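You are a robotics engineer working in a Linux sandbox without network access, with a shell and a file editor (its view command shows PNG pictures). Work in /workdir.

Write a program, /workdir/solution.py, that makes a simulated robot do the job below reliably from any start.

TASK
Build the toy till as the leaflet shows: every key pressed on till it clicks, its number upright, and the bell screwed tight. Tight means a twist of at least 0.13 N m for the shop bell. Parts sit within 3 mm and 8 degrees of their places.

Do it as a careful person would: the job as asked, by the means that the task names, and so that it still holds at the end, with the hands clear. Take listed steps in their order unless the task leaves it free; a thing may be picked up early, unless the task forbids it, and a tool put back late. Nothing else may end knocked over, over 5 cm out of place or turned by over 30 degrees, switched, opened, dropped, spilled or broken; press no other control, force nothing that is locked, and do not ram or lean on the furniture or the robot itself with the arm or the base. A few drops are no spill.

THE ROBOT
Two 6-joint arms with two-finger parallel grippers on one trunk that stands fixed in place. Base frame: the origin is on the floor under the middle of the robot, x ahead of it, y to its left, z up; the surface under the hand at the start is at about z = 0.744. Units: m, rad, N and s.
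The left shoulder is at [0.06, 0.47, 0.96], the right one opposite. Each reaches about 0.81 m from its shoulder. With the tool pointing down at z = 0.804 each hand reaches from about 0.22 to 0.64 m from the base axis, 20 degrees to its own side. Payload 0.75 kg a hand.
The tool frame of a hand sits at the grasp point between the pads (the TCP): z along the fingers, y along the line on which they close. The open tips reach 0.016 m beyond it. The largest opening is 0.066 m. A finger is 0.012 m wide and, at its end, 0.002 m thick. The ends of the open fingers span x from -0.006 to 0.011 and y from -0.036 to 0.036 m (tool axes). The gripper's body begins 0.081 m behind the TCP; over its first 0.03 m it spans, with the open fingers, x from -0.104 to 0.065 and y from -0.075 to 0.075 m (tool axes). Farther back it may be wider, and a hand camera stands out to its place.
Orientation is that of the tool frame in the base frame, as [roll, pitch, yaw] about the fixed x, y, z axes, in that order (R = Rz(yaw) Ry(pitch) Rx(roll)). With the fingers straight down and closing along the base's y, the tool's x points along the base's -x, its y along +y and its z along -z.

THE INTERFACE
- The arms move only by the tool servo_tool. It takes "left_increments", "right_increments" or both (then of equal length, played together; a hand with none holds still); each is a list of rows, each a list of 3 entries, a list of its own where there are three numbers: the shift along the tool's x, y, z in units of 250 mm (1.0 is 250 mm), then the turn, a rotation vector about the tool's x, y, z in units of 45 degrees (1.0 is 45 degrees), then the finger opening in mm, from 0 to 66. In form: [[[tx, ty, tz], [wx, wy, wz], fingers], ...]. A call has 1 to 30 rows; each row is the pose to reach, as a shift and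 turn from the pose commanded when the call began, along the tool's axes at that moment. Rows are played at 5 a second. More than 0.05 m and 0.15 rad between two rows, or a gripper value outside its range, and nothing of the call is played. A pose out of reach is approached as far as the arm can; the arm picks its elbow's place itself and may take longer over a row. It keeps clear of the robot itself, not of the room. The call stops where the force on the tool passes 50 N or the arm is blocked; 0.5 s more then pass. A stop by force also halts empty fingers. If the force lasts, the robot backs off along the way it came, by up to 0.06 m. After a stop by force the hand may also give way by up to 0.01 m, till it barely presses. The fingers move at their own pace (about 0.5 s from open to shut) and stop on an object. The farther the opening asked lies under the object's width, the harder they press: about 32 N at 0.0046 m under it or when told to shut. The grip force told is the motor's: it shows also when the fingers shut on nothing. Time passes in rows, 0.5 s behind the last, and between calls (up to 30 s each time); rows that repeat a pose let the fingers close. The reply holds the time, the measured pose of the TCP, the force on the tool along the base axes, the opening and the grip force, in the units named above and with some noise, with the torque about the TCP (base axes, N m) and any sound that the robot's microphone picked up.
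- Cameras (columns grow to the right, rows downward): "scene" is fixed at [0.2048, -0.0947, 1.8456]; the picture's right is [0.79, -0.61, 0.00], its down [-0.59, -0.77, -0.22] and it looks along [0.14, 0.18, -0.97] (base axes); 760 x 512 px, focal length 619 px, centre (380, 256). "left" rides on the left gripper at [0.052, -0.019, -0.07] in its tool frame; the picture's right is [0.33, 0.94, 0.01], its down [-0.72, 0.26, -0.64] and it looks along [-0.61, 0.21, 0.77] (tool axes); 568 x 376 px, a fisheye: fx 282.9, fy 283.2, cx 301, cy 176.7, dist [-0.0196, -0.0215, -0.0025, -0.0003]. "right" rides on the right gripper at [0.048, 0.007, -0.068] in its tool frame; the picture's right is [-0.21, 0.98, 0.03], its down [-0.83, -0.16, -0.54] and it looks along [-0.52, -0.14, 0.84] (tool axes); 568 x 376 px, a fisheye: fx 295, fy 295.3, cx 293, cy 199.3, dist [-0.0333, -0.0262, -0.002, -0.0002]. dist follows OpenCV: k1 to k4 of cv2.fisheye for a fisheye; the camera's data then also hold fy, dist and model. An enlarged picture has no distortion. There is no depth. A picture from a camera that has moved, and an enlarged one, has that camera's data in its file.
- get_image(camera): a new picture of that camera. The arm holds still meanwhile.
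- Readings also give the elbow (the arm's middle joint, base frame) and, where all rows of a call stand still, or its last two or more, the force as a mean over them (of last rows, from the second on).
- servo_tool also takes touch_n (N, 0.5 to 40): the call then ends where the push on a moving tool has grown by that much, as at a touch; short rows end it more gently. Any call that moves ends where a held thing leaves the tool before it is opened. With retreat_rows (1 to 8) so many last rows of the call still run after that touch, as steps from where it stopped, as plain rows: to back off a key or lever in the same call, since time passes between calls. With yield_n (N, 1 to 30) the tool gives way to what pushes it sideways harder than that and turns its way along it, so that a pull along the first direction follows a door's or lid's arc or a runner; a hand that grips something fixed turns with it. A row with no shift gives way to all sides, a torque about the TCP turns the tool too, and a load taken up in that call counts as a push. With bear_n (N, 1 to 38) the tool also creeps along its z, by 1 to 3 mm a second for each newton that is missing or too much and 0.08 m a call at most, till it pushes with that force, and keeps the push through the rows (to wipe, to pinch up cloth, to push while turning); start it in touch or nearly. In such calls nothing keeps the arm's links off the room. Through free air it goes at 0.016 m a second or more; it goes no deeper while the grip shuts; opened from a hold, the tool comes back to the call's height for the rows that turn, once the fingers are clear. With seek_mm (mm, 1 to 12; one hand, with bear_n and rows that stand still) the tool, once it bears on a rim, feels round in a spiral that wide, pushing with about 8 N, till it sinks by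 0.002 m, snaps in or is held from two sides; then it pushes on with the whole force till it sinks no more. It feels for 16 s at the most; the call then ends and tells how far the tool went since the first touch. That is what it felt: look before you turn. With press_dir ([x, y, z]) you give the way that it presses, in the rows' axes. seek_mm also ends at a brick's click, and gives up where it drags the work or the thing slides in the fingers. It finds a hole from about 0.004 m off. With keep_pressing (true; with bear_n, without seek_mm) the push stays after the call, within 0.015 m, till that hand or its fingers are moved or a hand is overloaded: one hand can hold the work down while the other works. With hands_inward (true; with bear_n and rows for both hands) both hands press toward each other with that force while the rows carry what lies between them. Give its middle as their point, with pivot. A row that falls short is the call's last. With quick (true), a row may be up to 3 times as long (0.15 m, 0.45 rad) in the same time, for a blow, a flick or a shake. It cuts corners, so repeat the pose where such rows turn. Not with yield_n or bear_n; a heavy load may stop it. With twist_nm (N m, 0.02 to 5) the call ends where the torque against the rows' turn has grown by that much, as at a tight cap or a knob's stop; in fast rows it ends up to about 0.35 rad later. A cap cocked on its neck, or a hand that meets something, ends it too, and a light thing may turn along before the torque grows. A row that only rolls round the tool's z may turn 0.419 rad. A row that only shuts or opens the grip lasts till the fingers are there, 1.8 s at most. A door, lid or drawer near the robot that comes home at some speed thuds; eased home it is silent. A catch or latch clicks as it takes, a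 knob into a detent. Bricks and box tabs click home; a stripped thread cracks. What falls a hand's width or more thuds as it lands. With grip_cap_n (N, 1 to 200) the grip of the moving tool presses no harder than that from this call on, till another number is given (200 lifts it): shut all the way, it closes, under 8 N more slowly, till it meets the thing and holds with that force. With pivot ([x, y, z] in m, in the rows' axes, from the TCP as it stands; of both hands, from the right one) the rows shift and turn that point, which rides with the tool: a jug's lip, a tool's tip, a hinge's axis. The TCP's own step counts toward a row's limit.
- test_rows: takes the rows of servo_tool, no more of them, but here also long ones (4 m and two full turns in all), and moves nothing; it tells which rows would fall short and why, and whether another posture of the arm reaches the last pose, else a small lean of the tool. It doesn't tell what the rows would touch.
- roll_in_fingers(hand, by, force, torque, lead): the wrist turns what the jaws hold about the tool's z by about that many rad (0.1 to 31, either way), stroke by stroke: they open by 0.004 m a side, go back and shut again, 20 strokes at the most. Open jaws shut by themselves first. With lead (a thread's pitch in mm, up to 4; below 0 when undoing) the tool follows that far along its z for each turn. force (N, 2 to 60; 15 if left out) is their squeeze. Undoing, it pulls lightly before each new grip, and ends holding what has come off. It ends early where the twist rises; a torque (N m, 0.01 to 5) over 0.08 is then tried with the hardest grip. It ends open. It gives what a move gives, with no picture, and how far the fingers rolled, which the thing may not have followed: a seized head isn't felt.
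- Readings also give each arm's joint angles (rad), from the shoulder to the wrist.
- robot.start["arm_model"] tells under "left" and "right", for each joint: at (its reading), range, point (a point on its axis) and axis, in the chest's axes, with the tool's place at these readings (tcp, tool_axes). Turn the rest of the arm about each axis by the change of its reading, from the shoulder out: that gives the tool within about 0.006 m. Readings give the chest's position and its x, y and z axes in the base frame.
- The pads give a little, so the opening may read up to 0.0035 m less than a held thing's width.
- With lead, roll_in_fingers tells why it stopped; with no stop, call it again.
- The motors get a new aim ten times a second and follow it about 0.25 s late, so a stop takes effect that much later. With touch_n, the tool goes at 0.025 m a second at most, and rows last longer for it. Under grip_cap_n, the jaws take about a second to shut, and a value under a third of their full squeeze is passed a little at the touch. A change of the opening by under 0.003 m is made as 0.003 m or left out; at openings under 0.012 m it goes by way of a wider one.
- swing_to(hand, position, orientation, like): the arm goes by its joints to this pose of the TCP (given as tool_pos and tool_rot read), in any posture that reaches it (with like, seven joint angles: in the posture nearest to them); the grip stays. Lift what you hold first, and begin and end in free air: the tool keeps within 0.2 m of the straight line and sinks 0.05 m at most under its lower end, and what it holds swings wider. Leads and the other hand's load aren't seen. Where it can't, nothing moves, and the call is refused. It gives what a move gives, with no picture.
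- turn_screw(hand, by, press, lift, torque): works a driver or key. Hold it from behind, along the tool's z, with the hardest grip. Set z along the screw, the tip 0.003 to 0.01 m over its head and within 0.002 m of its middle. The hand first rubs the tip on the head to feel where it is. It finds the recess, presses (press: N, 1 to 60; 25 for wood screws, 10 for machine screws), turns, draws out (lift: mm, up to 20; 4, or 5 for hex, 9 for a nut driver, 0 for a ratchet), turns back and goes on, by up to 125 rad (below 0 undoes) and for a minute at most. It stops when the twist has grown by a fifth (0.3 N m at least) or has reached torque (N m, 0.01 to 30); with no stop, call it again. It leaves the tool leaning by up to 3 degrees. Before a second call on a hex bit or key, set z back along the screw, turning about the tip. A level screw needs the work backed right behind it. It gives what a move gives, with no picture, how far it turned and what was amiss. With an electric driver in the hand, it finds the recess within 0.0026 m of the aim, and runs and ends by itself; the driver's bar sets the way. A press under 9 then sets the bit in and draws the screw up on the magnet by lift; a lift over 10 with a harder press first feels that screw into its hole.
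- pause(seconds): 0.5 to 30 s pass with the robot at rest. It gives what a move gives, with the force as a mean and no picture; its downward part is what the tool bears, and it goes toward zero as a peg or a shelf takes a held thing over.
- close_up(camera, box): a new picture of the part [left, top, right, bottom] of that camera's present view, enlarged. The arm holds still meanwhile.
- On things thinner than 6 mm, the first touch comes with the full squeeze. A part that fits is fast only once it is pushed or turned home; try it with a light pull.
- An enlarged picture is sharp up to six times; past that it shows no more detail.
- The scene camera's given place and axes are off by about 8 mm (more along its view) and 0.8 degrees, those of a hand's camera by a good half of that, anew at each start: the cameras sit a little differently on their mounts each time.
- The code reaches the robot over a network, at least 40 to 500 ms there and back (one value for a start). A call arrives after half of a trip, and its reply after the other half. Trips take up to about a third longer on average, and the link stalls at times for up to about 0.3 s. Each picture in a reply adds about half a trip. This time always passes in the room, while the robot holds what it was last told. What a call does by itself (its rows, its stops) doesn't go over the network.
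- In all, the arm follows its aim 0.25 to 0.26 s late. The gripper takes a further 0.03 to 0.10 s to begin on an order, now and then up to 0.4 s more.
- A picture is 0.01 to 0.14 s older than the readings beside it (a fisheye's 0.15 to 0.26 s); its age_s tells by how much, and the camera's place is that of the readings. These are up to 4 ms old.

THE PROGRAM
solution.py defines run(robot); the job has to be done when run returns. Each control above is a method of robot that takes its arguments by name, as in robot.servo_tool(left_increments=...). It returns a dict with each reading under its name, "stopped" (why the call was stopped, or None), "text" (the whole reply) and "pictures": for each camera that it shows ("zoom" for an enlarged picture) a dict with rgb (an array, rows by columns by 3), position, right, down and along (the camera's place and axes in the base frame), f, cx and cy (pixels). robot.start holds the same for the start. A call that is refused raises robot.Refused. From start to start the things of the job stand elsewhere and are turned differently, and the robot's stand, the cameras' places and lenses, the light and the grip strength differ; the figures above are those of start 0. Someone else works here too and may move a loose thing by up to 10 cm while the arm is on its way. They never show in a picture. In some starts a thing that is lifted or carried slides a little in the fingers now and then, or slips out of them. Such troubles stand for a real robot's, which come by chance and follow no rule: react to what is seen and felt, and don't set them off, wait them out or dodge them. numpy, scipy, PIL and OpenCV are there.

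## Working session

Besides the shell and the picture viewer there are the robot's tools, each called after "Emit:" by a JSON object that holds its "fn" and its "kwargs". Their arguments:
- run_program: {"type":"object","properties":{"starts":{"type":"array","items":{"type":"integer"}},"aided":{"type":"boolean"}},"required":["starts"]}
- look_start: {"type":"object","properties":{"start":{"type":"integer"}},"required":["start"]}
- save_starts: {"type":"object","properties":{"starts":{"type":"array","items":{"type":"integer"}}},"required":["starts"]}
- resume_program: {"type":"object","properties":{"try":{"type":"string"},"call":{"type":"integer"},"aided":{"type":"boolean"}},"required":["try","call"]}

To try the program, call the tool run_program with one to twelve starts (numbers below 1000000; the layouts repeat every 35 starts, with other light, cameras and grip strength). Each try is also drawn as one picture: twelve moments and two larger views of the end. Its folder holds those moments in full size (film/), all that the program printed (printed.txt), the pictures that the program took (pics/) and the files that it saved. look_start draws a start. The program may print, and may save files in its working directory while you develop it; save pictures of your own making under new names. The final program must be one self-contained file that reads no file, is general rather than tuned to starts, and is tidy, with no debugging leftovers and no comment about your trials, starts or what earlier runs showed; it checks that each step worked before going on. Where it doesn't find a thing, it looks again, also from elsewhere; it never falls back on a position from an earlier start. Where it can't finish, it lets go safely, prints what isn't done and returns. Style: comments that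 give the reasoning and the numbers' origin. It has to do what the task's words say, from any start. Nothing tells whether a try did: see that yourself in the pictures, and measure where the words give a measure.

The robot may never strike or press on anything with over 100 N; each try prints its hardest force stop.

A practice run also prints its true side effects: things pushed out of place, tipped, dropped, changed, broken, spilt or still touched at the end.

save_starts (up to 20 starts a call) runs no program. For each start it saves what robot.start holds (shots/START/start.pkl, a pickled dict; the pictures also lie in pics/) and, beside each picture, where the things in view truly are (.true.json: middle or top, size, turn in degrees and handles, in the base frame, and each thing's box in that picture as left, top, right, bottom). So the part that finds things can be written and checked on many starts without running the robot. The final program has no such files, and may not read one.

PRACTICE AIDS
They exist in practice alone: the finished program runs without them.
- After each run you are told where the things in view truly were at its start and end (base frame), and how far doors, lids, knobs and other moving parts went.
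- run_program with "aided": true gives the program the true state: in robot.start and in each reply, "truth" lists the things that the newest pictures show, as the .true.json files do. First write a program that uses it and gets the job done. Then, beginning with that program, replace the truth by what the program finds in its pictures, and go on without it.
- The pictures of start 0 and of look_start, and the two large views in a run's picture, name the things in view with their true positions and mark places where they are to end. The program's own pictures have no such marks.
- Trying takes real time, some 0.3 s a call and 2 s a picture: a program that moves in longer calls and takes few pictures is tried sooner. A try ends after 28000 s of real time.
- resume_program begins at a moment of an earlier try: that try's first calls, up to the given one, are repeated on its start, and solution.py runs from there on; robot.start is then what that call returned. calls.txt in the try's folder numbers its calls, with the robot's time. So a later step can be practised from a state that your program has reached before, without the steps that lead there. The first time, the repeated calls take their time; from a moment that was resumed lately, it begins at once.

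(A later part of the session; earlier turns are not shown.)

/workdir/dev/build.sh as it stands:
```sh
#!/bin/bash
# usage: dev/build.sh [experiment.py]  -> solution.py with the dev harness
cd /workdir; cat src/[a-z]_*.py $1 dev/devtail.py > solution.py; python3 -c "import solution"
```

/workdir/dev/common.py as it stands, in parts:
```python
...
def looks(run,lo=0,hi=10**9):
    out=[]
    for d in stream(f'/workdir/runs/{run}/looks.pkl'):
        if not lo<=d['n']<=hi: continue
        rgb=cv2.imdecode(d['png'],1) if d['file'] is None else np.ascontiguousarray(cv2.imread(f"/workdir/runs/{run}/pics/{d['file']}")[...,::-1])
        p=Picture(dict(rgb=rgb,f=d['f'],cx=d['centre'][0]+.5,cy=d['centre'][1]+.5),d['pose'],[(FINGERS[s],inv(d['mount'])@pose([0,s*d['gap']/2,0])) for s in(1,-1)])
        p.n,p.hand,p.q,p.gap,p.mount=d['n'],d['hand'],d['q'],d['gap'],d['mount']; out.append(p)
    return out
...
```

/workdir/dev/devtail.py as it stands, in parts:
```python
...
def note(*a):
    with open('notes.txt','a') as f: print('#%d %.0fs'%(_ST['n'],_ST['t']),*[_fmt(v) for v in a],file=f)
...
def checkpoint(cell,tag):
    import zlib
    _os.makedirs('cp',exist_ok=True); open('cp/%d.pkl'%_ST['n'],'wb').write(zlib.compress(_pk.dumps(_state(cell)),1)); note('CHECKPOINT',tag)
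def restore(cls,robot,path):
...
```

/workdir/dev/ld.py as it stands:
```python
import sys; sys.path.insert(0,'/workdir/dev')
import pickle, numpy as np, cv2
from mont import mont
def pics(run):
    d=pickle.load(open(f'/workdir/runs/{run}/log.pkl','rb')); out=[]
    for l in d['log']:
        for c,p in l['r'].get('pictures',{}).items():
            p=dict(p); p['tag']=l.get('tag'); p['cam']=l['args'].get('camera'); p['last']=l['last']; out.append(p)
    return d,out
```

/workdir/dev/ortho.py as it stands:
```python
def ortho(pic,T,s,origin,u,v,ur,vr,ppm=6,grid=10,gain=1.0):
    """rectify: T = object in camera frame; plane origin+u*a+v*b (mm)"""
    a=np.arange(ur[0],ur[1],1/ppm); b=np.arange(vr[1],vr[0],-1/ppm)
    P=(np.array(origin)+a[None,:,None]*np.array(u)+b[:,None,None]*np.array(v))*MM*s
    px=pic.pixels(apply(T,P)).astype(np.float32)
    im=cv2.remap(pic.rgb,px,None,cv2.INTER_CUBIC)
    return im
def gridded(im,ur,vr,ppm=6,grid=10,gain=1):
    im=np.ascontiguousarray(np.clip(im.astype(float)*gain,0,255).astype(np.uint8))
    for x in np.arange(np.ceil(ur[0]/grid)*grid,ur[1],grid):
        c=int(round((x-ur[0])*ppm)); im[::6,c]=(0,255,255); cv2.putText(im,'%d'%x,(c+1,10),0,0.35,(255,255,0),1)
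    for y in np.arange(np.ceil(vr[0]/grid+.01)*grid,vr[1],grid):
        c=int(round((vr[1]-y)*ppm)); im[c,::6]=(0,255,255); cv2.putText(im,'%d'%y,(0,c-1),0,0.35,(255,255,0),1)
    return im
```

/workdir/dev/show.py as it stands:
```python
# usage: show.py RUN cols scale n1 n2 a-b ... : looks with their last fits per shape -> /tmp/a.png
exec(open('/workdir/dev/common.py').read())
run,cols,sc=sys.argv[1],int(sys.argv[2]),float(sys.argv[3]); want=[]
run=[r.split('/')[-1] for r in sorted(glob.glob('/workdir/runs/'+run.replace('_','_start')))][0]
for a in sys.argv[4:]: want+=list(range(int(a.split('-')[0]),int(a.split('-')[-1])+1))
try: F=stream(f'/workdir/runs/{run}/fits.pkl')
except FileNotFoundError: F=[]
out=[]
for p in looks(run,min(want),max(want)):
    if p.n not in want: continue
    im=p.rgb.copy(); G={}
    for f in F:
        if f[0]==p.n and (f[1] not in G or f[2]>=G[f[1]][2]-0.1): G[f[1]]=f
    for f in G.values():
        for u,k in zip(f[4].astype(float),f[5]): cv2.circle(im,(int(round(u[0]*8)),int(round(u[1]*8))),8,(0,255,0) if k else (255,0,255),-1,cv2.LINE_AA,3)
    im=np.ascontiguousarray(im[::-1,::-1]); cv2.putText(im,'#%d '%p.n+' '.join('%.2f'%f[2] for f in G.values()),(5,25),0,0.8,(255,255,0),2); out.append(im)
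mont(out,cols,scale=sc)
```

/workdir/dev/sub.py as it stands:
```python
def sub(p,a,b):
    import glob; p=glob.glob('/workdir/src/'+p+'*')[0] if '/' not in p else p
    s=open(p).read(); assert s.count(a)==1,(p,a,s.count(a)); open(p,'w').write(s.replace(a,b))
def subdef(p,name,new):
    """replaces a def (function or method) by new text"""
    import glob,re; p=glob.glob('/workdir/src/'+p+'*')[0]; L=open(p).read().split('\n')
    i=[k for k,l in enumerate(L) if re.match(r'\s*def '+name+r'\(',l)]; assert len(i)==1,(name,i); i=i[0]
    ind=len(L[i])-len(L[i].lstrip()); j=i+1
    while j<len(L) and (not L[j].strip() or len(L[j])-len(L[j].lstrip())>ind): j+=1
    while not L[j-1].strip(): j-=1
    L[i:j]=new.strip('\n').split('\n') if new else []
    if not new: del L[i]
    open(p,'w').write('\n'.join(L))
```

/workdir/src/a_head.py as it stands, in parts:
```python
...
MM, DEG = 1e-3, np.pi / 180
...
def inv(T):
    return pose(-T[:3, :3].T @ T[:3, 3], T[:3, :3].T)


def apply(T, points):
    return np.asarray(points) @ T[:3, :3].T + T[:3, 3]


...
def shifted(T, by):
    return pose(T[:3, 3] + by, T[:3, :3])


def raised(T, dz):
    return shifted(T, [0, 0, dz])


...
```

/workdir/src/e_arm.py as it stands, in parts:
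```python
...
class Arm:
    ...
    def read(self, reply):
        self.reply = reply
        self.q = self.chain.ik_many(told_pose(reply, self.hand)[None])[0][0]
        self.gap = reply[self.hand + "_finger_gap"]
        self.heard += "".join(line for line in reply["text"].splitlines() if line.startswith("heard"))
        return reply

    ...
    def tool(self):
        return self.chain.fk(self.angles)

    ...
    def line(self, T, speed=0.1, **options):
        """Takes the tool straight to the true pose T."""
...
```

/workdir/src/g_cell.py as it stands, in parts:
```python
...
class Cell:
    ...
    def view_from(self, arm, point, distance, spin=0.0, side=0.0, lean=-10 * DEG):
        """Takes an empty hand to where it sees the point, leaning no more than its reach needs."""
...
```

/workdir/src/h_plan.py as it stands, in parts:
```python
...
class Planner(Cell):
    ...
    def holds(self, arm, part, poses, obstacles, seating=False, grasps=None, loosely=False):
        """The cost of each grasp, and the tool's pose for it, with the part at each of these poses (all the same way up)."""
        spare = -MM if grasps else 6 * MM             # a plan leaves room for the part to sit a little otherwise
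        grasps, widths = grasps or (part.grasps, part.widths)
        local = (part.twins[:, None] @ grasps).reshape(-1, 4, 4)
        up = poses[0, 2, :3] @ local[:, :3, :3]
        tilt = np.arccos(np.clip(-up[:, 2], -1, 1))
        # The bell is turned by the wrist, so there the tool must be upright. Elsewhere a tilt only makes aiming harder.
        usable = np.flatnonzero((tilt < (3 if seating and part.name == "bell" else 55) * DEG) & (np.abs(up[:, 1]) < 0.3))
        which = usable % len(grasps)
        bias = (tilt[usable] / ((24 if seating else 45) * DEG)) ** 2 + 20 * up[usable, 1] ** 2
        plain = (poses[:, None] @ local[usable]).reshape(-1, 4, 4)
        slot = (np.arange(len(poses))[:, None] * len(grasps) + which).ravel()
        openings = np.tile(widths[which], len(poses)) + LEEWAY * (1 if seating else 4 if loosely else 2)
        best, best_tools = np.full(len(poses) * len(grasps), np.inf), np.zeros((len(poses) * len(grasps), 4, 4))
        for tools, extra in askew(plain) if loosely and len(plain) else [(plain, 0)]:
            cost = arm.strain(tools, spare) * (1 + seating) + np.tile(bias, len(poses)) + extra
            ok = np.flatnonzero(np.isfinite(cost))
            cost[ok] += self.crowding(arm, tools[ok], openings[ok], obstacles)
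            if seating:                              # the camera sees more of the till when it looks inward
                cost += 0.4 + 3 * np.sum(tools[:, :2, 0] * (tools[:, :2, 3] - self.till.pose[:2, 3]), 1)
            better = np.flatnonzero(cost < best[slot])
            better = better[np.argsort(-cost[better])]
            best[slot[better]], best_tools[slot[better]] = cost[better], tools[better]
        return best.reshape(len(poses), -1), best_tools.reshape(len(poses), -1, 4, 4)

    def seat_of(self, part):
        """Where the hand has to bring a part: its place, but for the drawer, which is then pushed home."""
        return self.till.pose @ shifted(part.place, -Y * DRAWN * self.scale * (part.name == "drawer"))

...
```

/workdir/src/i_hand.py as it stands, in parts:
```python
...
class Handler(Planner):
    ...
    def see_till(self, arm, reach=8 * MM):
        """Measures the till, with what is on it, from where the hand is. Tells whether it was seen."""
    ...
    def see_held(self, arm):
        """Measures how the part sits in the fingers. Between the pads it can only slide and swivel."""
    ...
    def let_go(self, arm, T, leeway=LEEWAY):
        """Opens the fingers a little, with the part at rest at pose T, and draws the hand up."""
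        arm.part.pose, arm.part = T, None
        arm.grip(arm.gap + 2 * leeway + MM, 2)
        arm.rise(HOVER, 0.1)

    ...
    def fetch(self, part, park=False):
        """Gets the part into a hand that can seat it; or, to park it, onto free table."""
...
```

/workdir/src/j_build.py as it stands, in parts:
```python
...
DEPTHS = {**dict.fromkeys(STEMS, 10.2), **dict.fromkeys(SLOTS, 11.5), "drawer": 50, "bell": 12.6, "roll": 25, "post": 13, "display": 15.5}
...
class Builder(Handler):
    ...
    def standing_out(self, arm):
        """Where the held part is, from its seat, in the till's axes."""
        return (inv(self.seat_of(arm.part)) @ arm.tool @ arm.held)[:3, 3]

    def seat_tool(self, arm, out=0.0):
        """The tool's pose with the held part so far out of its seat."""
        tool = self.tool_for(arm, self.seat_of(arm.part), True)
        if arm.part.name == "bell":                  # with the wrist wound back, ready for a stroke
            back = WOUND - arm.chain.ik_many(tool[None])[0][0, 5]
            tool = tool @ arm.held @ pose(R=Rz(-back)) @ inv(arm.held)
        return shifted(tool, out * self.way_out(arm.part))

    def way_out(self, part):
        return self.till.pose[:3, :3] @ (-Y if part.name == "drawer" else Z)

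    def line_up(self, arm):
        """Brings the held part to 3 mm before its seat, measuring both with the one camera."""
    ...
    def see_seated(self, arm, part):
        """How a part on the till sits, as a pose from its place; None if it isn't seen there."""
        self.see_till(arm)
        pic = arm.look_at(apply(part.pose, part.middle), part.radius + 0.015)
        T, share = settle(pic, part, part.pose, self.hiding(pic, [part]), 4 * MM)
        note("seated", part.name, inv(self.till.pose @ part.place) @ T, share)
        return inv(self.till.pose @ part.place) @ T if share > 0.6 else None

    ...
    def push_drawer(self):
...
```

Emit:
{"fn": "resume_program", "kwargs": {"try": "021_start44", "call": 240}}

```text
start 44: the program ran to its end; ended at 482 s after 122 calls; force stops 0; side effects: none; picture: runs/023_start44/film.png
truly, at the start (base frame, m): till body middle [0.515, -0.024, 0.787], turned -77.0 degrees; cash insert middle [0.552, 0.22, 0.764], turned -134.0 degrees; display post middle [0.704, -0.167, 0.781], turned -95.0 degrees; price display middle [0.382, -0.33, 0.767], turned -68.0 degrees; paper roll middle [0.56, -0.491, 0.763], turned -84.0 degrees; gold play coin middle [0.448, -0.229, 0.768], turned 103.0 degrees; silver play coin middle [0.47, -0.321, 0.766], turned 103.0 degrees; brown play coin middle [0.459, -0.276, 0.764], turned 103.0 degrees; number five key middle [0.308, 0.22, 0.755], turned -26.0 degrees; number seven key middle [0.368, 0.328, 0.755], turned 50.0 degrees; number two key middle [0.385, 0.282, 0.755], turned -103.0 degrees; number nine key middle [0.338, 0.066, 0.755], turned -158.0 degrees; number one key middle [0.291, 0.357, 0.755], turned 6.0 degrees; number zero key middle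 [0.331, 0.127, 0.755], turned 173.0 degrees; number eight key middle [0.566, 0.43, 0.755], turned 167.0 degrees; number three key middle [0.369, -0.017, 0.755], turned -149.0 degrees
truly, at the end (base frame, m): till body middle [0.411, -0.003, 0.787], turned -170.0 degrees; cash insert middle [0.552, 0.22, 0.764], turned -134.0 degrees; display post middle [0.704, -0.167, 0.781], turned -95.0 degrees; price display middle [0.382, -0.33, 0.767], turned -68.0 degrees; paper roll middle [0.56, -0.491, 0.763], turned -84.0 degrees; gold play coin middle [0.448, -0.229, 0.768], turned 103.0 degrees; silver play coin middle [0.47, -0.321, 0.766], turned 103.0 degrees; brown play coin middle [0.459, -0.276, 0.764], turned 103.0 degrees; number five key middle [0.412, 0.491, 0.755], turned 1.0 degrees; number seven key middle [0.368, 0.328, 0.755], turned 50.0 degrees; number two key middle [0.385, 0.282, 0.755], turned -103.0 degrees; number nine key middle [0.43, 0.283, 0.755], turned -60.0 degrees; number one key middle [0.291, 0.357, 0.755], turned 6.0 degrees; number zero key middle [0.35, 0.258, 0.755], turned -119.0 degrees; number eight key middle [0.566, 0.43, 0.755], turned 167.0 degrees; number three key middle [0.397, 0.396, 0.755], turned -178.0 degrees
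real 242 s, cpu 2 s
```

```bash
cd /workdir && cut -c1-300 runs/023_start44/notes.txt | grep -v -e judge -e see_held
```

```text
#243 292s see_till 0.95 [-1.3 1 0.41 2.4 -5.9 2.2]
#245 294s see_till 0.96 [0.28 -0.05 0.1 2.1 -2.1 -0.41]
#245 294s steer 0 [-0.13 -0.19 -1.2]
#246 298s slide_in bell 2 [0.35 0.45 6.1] [-8.3 -8.5 9.9]
#247 298s see_till 0.95 [0.05 0.15 -0.15 0.85 0.1 -0.37]
#248 298s bell 0.98 <0.2 0.2 5.8 y-0.0 t0.1> <417.9 -2.2 747.0 y-165.5 t0.3>
#255 317s turn [[0.07 8.5] [0.07 3.7] [0.09 6.2] [0.13 5.5] [0.13 6.9] [0.1 6]]
#260 325s see_till 0.95 [1.9 1.3 0.14 0.2 0.13 -8.7]
#261 325s bell 0.98 <0.5 0.2 3.4 y0.0 t0.3> <416.4 -4.0 747.2 y-166.0 t0.3>
#262 327s steer 1 [-0.08 -0.72 -0.05]
#270 346s turn [[0.06 7.2] [0.05 7.1] [0.12 4.7] [0.09 5.5] [0.11 6.6] [0.12 6]]
#275 353s see_till 0.96 [0.7 0.06 -0.03 -0.02 -0.48 -6.5]
#276 353s bell 0.99 <0.5 0.1 2.3 y0.0 t0.3> <415.7 -4.2 747.1 y-166.4 t0.4>
#277 355s steer 1 [0.08 0.21 0.1]
#285 374s turn [[0.06 9] [0.08 3.8] [0.1 5.1] [0.08 5.3] [0.15 6] [0.1 10]]
#290 381s see_till 0.95 [0.09 0.15 0.02 -1 3.2 -6.1]
#291 381s bell 0.97 <0.9 0.4 1.8 y-0.0 t0.5> <415.6 -4.4 747.2 y-166.8 t0.2>
#294 386s steer 3 [-0.92 -0.27 -0.52]
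#302 405s turn [[0.09 6.3] [0.14 8] [0.12 6.1] [0.11 5.4] [0.09 5.2] [0.06 4.5]]
#307 413s see_till 0.94 [1.1 1.1 0.1 1.1 -2.9 -5.1]
#308 413s bell 0.98 <0.5 0.2 0.0 y-0.0 t0.3> <414.8 -5.7 747.3 y-167.1 t0.3>
#311 417s steer 3 [0 1 1.2]
#319 435s turn [[0.06 8.2] [0.09 4.9] [0.03 4.1] [0.08 4.8] [0.1 8.3] [0.1 8.6]]
#324 443s see_till 0.95 [2.3 2.5 -0.23 0.23 -1.4 -11.6]
#325 443s bell 0.98 <0.5 0.2 -0.9 y-0.0 t0.3> <413.1 -8.7 747.1 y-167.7 t0.4>
#327 446s steer 2 [-0.28 -0.4 -0.48]
#332 457s   REPLY servo_tool [stopped in row 7 (right hand): the torque grew by the amount asked; the commanded pose is now the measured one]
#332 457s turn [[0.03 9] [0.14 3.9] [-0.27 0.5]]
#332 457s CHECKPOINT tight
#333 457s see_till 0.88 [1.2 -0.53 0.06 -15.4 8.7 -24.6]
#334 457s bell 0.9 <-0.5 0.1 1.0 y0.0 t0.3> <411.8 -8.4 747.1 y-169.1 t0.6>
#338 463s [None 0.12] [0.06 0.13 0.13] [-4.7 -5.9 0.1] 581
#339 463s see_till 0.88 [-0.28 0.43 -0.18 -0.77 -0.19 -6]
#343 468s [None 0.21] [0.2 0.17 0.18] [1.5 2.6 -1.3] 597
#344 468s see_till 0.88 [-0.92 -0.18 0.15 -0.21 0.21 -15.9]
#348 472s [None 0.29] [0.27 0.23 0.24] [5.4 5.8 2] 617
#349 472s see_till 0.89 [-0.98 -0.24 -0.17 1.6 0.53 -14.4]
#353 477s [None 0.35] [0.31 0.24 0.27] [-1.6 -1.3 0.6] 637
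#354 477s see_till 0.94 [-0.15 0.11 0.16 2.5 0.71 1.1]
#356 479s see_till 0.93 [0.24 0.16 0.05 1 -0.45 -0.13]
#357 479s bell 0.93 <-0.8 0.1 -0.1 y0.0 t0.3> <413.9 -8.3 747.1 y-171.2 t0.4>
#359 481s see_till 0.99 [-0.42 -0.31 -0.59 -1.7 -0.41 2.4]
#360 481s bell 1 <-0.5 -0.1 0.2 y0.0 t0.2> <414.3 -7.9 746.6 y-171.0 t0.5>
#361 481s see_till 0.99 [-0.05 0.01 -0 0.04 -0.11 -0.01]
#362 481s bell 1 <-0.4 -0.1 0.1 y0.0 t0.1> <414.3 -8.0 746.6 y-171.0 t0.5>
```

```bash
cd /workdir && export OMP_NUM_THREADS=1 && python3 - <<'E'
exec(open('dev/sub.py').read())
sub('h_plan','''        which = usable % len(grasps)
''','''        if seating and part.name == "drawer":        # held by a divider it can't roll, and its opening leaves 1 degree for that
            usable = usable[np.abs(local[usable, 0, 1]) > 0.7]
        which = usable % len(grasps)
''')
E
cat > /tmp/x.py <<'E'


def run(robot):
    c = restore(Builder, robot, '/workdir/runs/021_start44/cp/232.pkl')
    part=c.parts['drawer']
    arm=c.fetch(part); checkpoint(c,'held')
    depth=DEPTHS['drawer']*MM*c.scale
    for k in range(4):
        c.line_up(arm)
        arm.line(c.seat_tool(arm,depth-9*MM),0.02,learn=False)
        c.see_till(arm); c.see_held(arm); note('in',inv(c.seat_of(part))@arm.tool@arm.held)
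        if -c.standing_out(arm)[1]<depth-5*MM: break
        arm.line(shifted(arm.tool,0.015*c.way_out(part)),0.05)
    else: return
    for out in (0.02,0):
        arm.line(raised(c.seat_tool(arm,out),-0.5*MM),0.03,learn=False)
        c.see_till(arm,0.02); c.see_held(arm); note('in',inv(c.seat_of(part))@arm.tool@arm.held)
    c.let_go(arm,arm.tool@arm.held,3*MM); part.done=True
    c.see_seated(arm,part)
    checkpoint(c,'drawn'); c.push_drawer()
    c.view_from(arm,apply(part.pose,[0,-0.06,0.02]),0.2,lean=35*DEG); c.see_seated(arm,part)
    checkpoint(c,'done')
E
dev/build.sh /tmp/x.py
```

```text
(no output)
```

Emit:
{"fn": "resume_program", "kwargs": {"try": "021_start44", "call": 232}}

```text
start 44: the program ran to its end; ended at 343 s after 58 calls; force stops 0; side effects: none; picture: runs/024_start44/film.png
truly, at the start (base frame, m): till body middle [0.515, -0.024, 0.787], turned -77.0 degrees; cash insert middle [0.552, 0.22, 0.764], turned -134.0 degrees; display post middle [0.704, -0.167, 0.781], turned -95.0 degrees; price display middle [0.382, -0.33, 0.767], turned -68.0 degrees; paper roll middle [0.56, -0.491, 0.763], turned -84.0 degrees; gold play coin middle [0.448, -0.229, 0.768], turned 103.0 degrees; silver play coin middle [0.47, -0.321, 0.766], turned 103.0 degrees; brown play coin middle [0.459, -0.276, 0.764], turned 103.0 degrees; number five key middle [0.308, 0.22, 0.755], turned -26.0 degrees; number seven key middle [0.368, 0.328, 0.755], turned 50.0 degrees; number two key middle [0.385, 0.282, 0.755], turned -103.0 degrees; number nine key middle [0.338, 0.066, 0.755], turned -158.0 degrees; number one key middle [0.291, 0.357, 0.755], turned 6.0 degrees; number zero key middle [0.331, 0.127, 0.755],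 turned 173.0 degrees; number eight key middle [0.566, 0.43, 0.755], turned 167.0 degrees; number three key middle [0.369, -0.017, 0.755], turned -149.0 degrees
truly, at the end (base frame, m): till body middle [0.418, -0.011, 0.787], turned -162.0 degrees; cash insert middle [0.408, 0.022, 0.77], turned -162.0 degrees; display post middle [0.704, -0.167, 0.781], turned -95.0 degrees; price display middle [0.382, -0.33, 0.767], turned -68.0 degrees; paper roll middle [0.56, -0.491, 0.763], turned -84.0 degrees; gold play coin middle [0.448, -0.229, 0.768], turned 103.0 degrees; silver play coin middle [0.47, -0.321, 0.766], turned 103.0 degrees; brown play coin middle [0.459, -0.276, 0.764], turned 103.0 degrees; number five key middle [0.412, 0.491, 0.755], turned 1.0 degrees; number seven key middle [0.368, 0.328, 0.755], turned 50.0 degrees; number two key middle [0.385, 0.282, 0.755], turned -103.0 degrees; number nine key middle [0.431, 0.282, 0.755], turned -59.0 degrees; number one key middle [0.291, 0.357, 0.755], turned 6.0 degrees; number zero key middle [0.351, 0.258, 0.755], turned -119.0 degrees; number eight key middle [0.566, 0.43, 0.755], turned 167.0 degrees; number three key middle [0.396, 0.395, 0.755], turned -178.0 degrees
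real 79 s, cpu 2 s
```

```bash
cd /workdir && cut -c1-300 runs/024_start44/notes.txt | grep -v -e judge; python3 dev/show.py 024_44 5 0.45 232-300
```

```text
#232 0s plan drawer left 0.15 0.97 <528.8 206.7 779.8 y135.2 t179.3> None
#236 282s see_again drawer 0.93 True [-0.08 2.5 0.25 6.4 7.3 0.98]
#238 286s steer 0 [0.65 -0.25 -0.4]
#239 287s grip drawer 2.4 3 32.9
#241 289s see_held drawer 0.89 2.4 [0.52 -0.28 0.08 3.2 -2.4 -0.45]
#241 289s CHECKPOINT held
#243 293s see_till 0.96 [1.5 0.12 0.01 -1 -3.5 23.2]
#244 293s see_held drawer 0.87 2.4 [-0.72 0.13 0.83 9.2 71.4 -0.11]
#246 295s see_till 1 [-0.14 0.5 -0.12 0.2 -1.8 -1.4]
#247 297s steer 1 [0.4 -1.1 0.73]
#249 299s see_till 1 [-2.1 3 0.02 0.26 -1.1 44.5]
#250 299s see_held drawer 0.88 2.4 [0.01 -0.09 -0.06 -2.5 -0.7 3.3]
#250 299s in <-4.1 -48.0 -2.5 y-2.4 t0.6>
#253 304s see_till 1 [0.36 0.33 -0.24 0.87 -1.4 2.1]
#254 304s see_held drawer 0.88 2.4 [-0.04 0.03 0.08 -2.3 1.2 -4]
#256 306s see_till 1 [0.67 0.63 0.3 0.14 -2.1 -14.1]
#258 309s steer 2 [0.22 0.09 0.32]
#260 311s see_till 0.94 [-1.7 2.9 0.11 -0.07 -1.4 48.9]
#261 311s see_held drawer 0.88 2.4 [0.04 -0.01 -0.08 2.2 -0.66 3.8]
#261 311s in <-5.8 -46.7 -1.5 y-2.9 t0.4>
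#264 316s see_till 1 [0.82 1.1 -0.28 1.7 -0.84 -7.4]
#265 316s see_held drawer 0.9 2.4 [-0.05 0.03 0.12 -1.9 1.6 -3.6]
#267 318s see_till 1 [-0.2 0.41 0.03 0.48 -0.11 0.56]
#267 318s steer 0 [0.96 -0.88 -0.34]
#269 320s see_till 0.94 [0.46 -0.13 -0.14 0.47 -0.35 -10.2]
#270 320s see_held drawer 0.89 2.4 [0.06 -0.12 -0.14 -8.1 -1.4 -0.18]
#270 320s in <-0.1 -40.7 0.4 y0.9 t0.2>
#272 323s see_till 1 [1.5 2.1 0.11 -1.3 0.97 -16.2]
#273 323s see_held drawer 0.87 2.4 [0.07 -0.05 -0.05 -5.1 -0.68 1.2]
#273 323s in <-0.0 -20.7 0.6 y0.9 t0.3>
#275 326s see_till 0.97 [0.48 0.73 0.5 -0.14 6.1 -8.3]
#276 326s see_held drawer 0.89 2.4 [0.02 0.04 -0.03 0.81 -0.43 0.76]
#276 326s in <-0.4 -0.1 0.1 y0.6 t0.3>
#279 329s see_till 0.99 [-0.27 -0.95 0.18 0.38 -1.9 -8.1]
#280 329s seated drawer <0.4 -61.5 -0.3 y1.2 t2.0> 0.93
#280 329s CHECKPOINT drawn
#280 329s poke left 1.8 <0.0 -79.2 28.4 y-90.0 t180.0>
#282 332s see_till 1 [0.5 0.57 -0.77 1.1 3 11.6]
#284 338s pushed [-6.1 10.4 2.7]
#287 342s see_till 0.99 [-0.86 5.7 0.6 -1 -1.5 -18.9]
#288 342s seated drawer <-0.4 -1.6 1.0 y0.2 t1.3> 0.83
#289 342s see_till 0.97 [-0.07 -0.2 0.08 -0.81 0.03 0.52]
#290 342s seated drawer <-0.9 -0.9 0.4 y0.5 t1.2> 0.79
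#290 342s CHECKPOINT done
```

View /tmp/a.png

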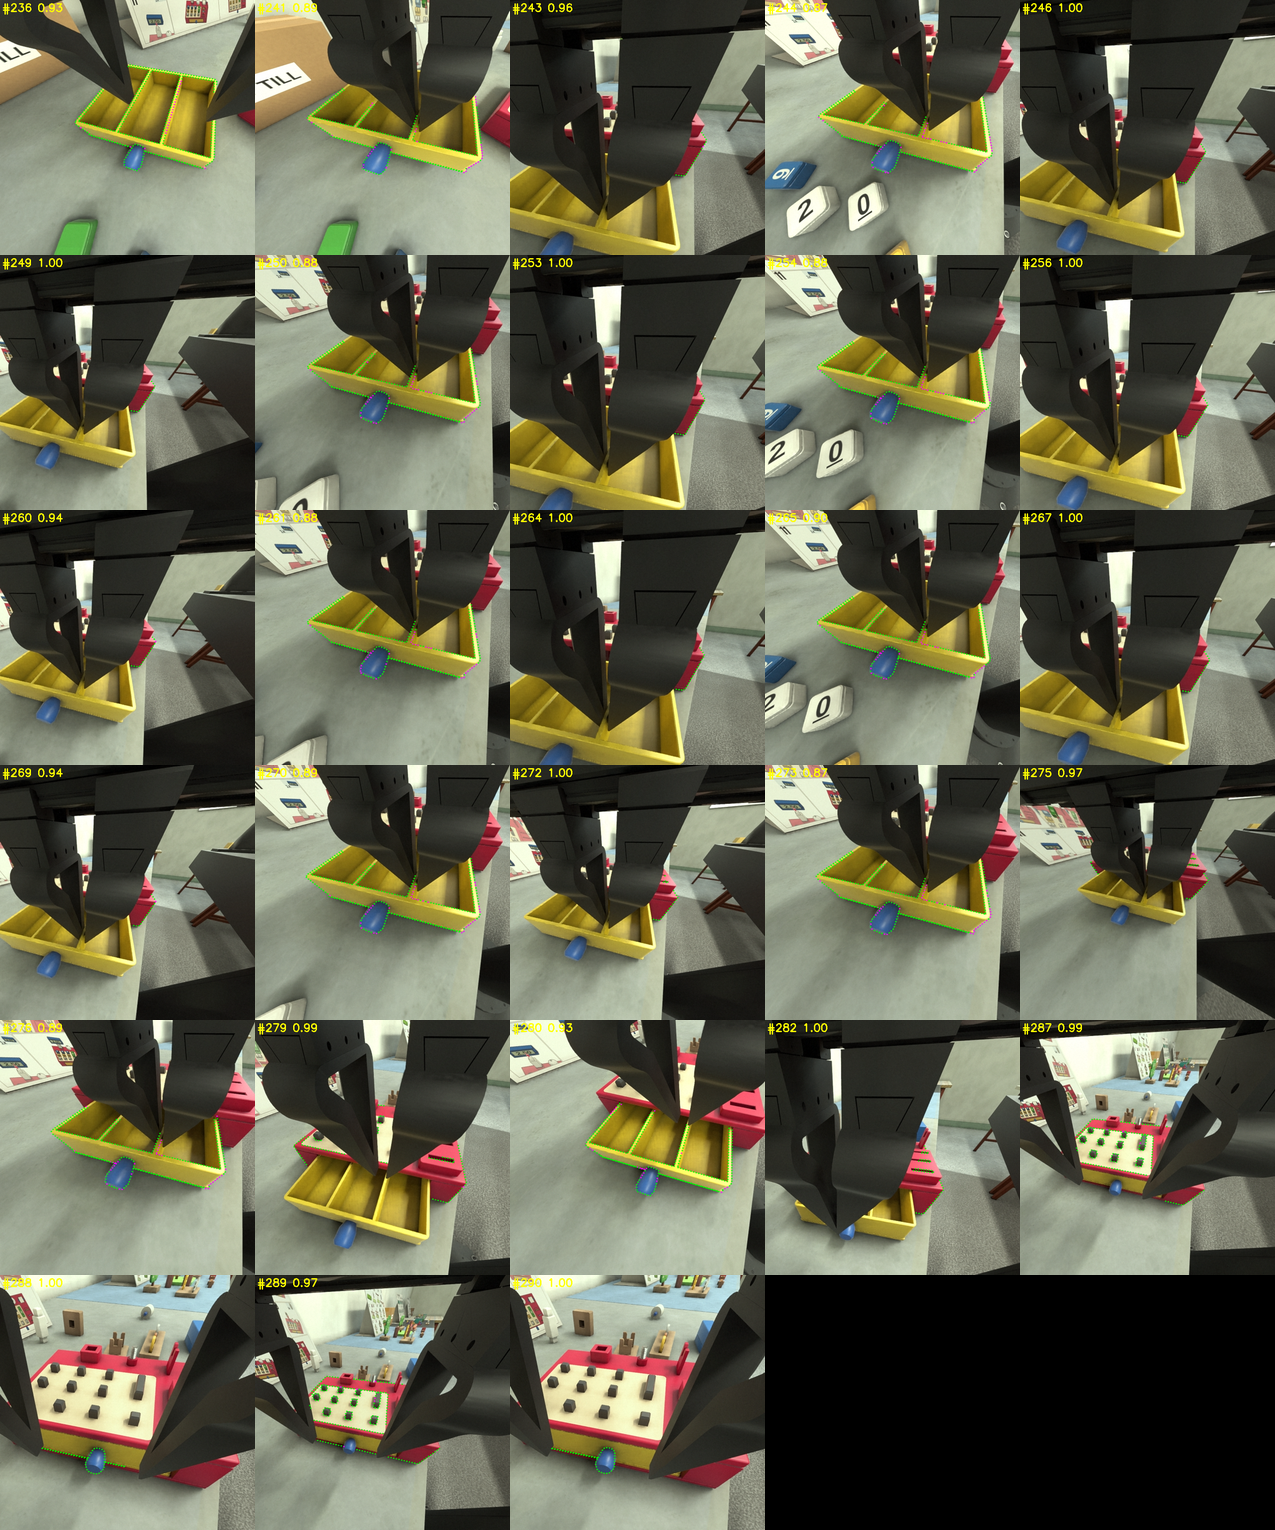

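```bash
cd /workdir && export OMP_NUM_THREADS=1 && python3 - <<'E'
exec(open('/workdir/dev/common.py').read())
for t in json.load(open(glob.glob('/workdir/shots/9/pics/*scene.true.json')[0]))['things'][:5]: print(t)
p=looks('024_start44',290,290)[0]; im=p.rgb[::-1,::-1][330:520,60:460]
f=cv2.imread('/workdir/runs/024_start44/film.png')[...,::-1]; print(f.shape)
f=f[int(f.shape[0]*0.6):]; f=cv2.resize(f,(1200,int(1200*f.shape[0]/f.shape[1])),interpolation=cv2.INTER_AREA)
cv2.imwrite('/tmp/a.png',np.vstack([cv2.resize(im,None,fx=3,fy=3,interpolation=cv2.INTER_CUBIC),f])[...,::-1])
E
```

```text
{'name': 'till body', 'centre': [0.515, -0.024, 0.787], 'size': [0.222, 0.165, 0.079], 'yaw': -77.0, 'tilt': 0, 'foot_top_z': [0.747, 0.826], 'box': [353, 166, 498, 288]}
{'name': 'cash insert', 'centre': [0.552, 0.22, 0.764], 'size': [0.151, 0.135, 0.034], 'yaw': -134.0, 'tilt': 0, 'foot_top_z': [0.747, 0.782], 'box': [361, 116, 438, 177]}
{'name': 'display post', 'centre': [0.704, -0.167, 0.781], 'size': [0.022, 0.022, 0.067], 'yaw': -95.0, 'tilt': 0, 'foot_top_z': [0.747, 0.814], 'box': [544, 232, 565, 264]}
{'name': 'price display', 'centre': [0.382, -0.33, 0.767], 'size': [0.085, 0.024, 0.04], 'yaw': -68.0, 'tilt': 0, 'foot_top_z': [0.747, 0.788], 'box': [392, 353, 443, 412]}
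{'name': 'paper roll', 'centre': [0.56, -0.491, 0.763], 'size': [0.056, 0.032, 0.032], 'yaw': -84.0, 'tilt': 0, 'foot_top_z': [0.747, 0.779], 'box': [564, 424, 598, 462]}
(1000, 1280, 3)
```

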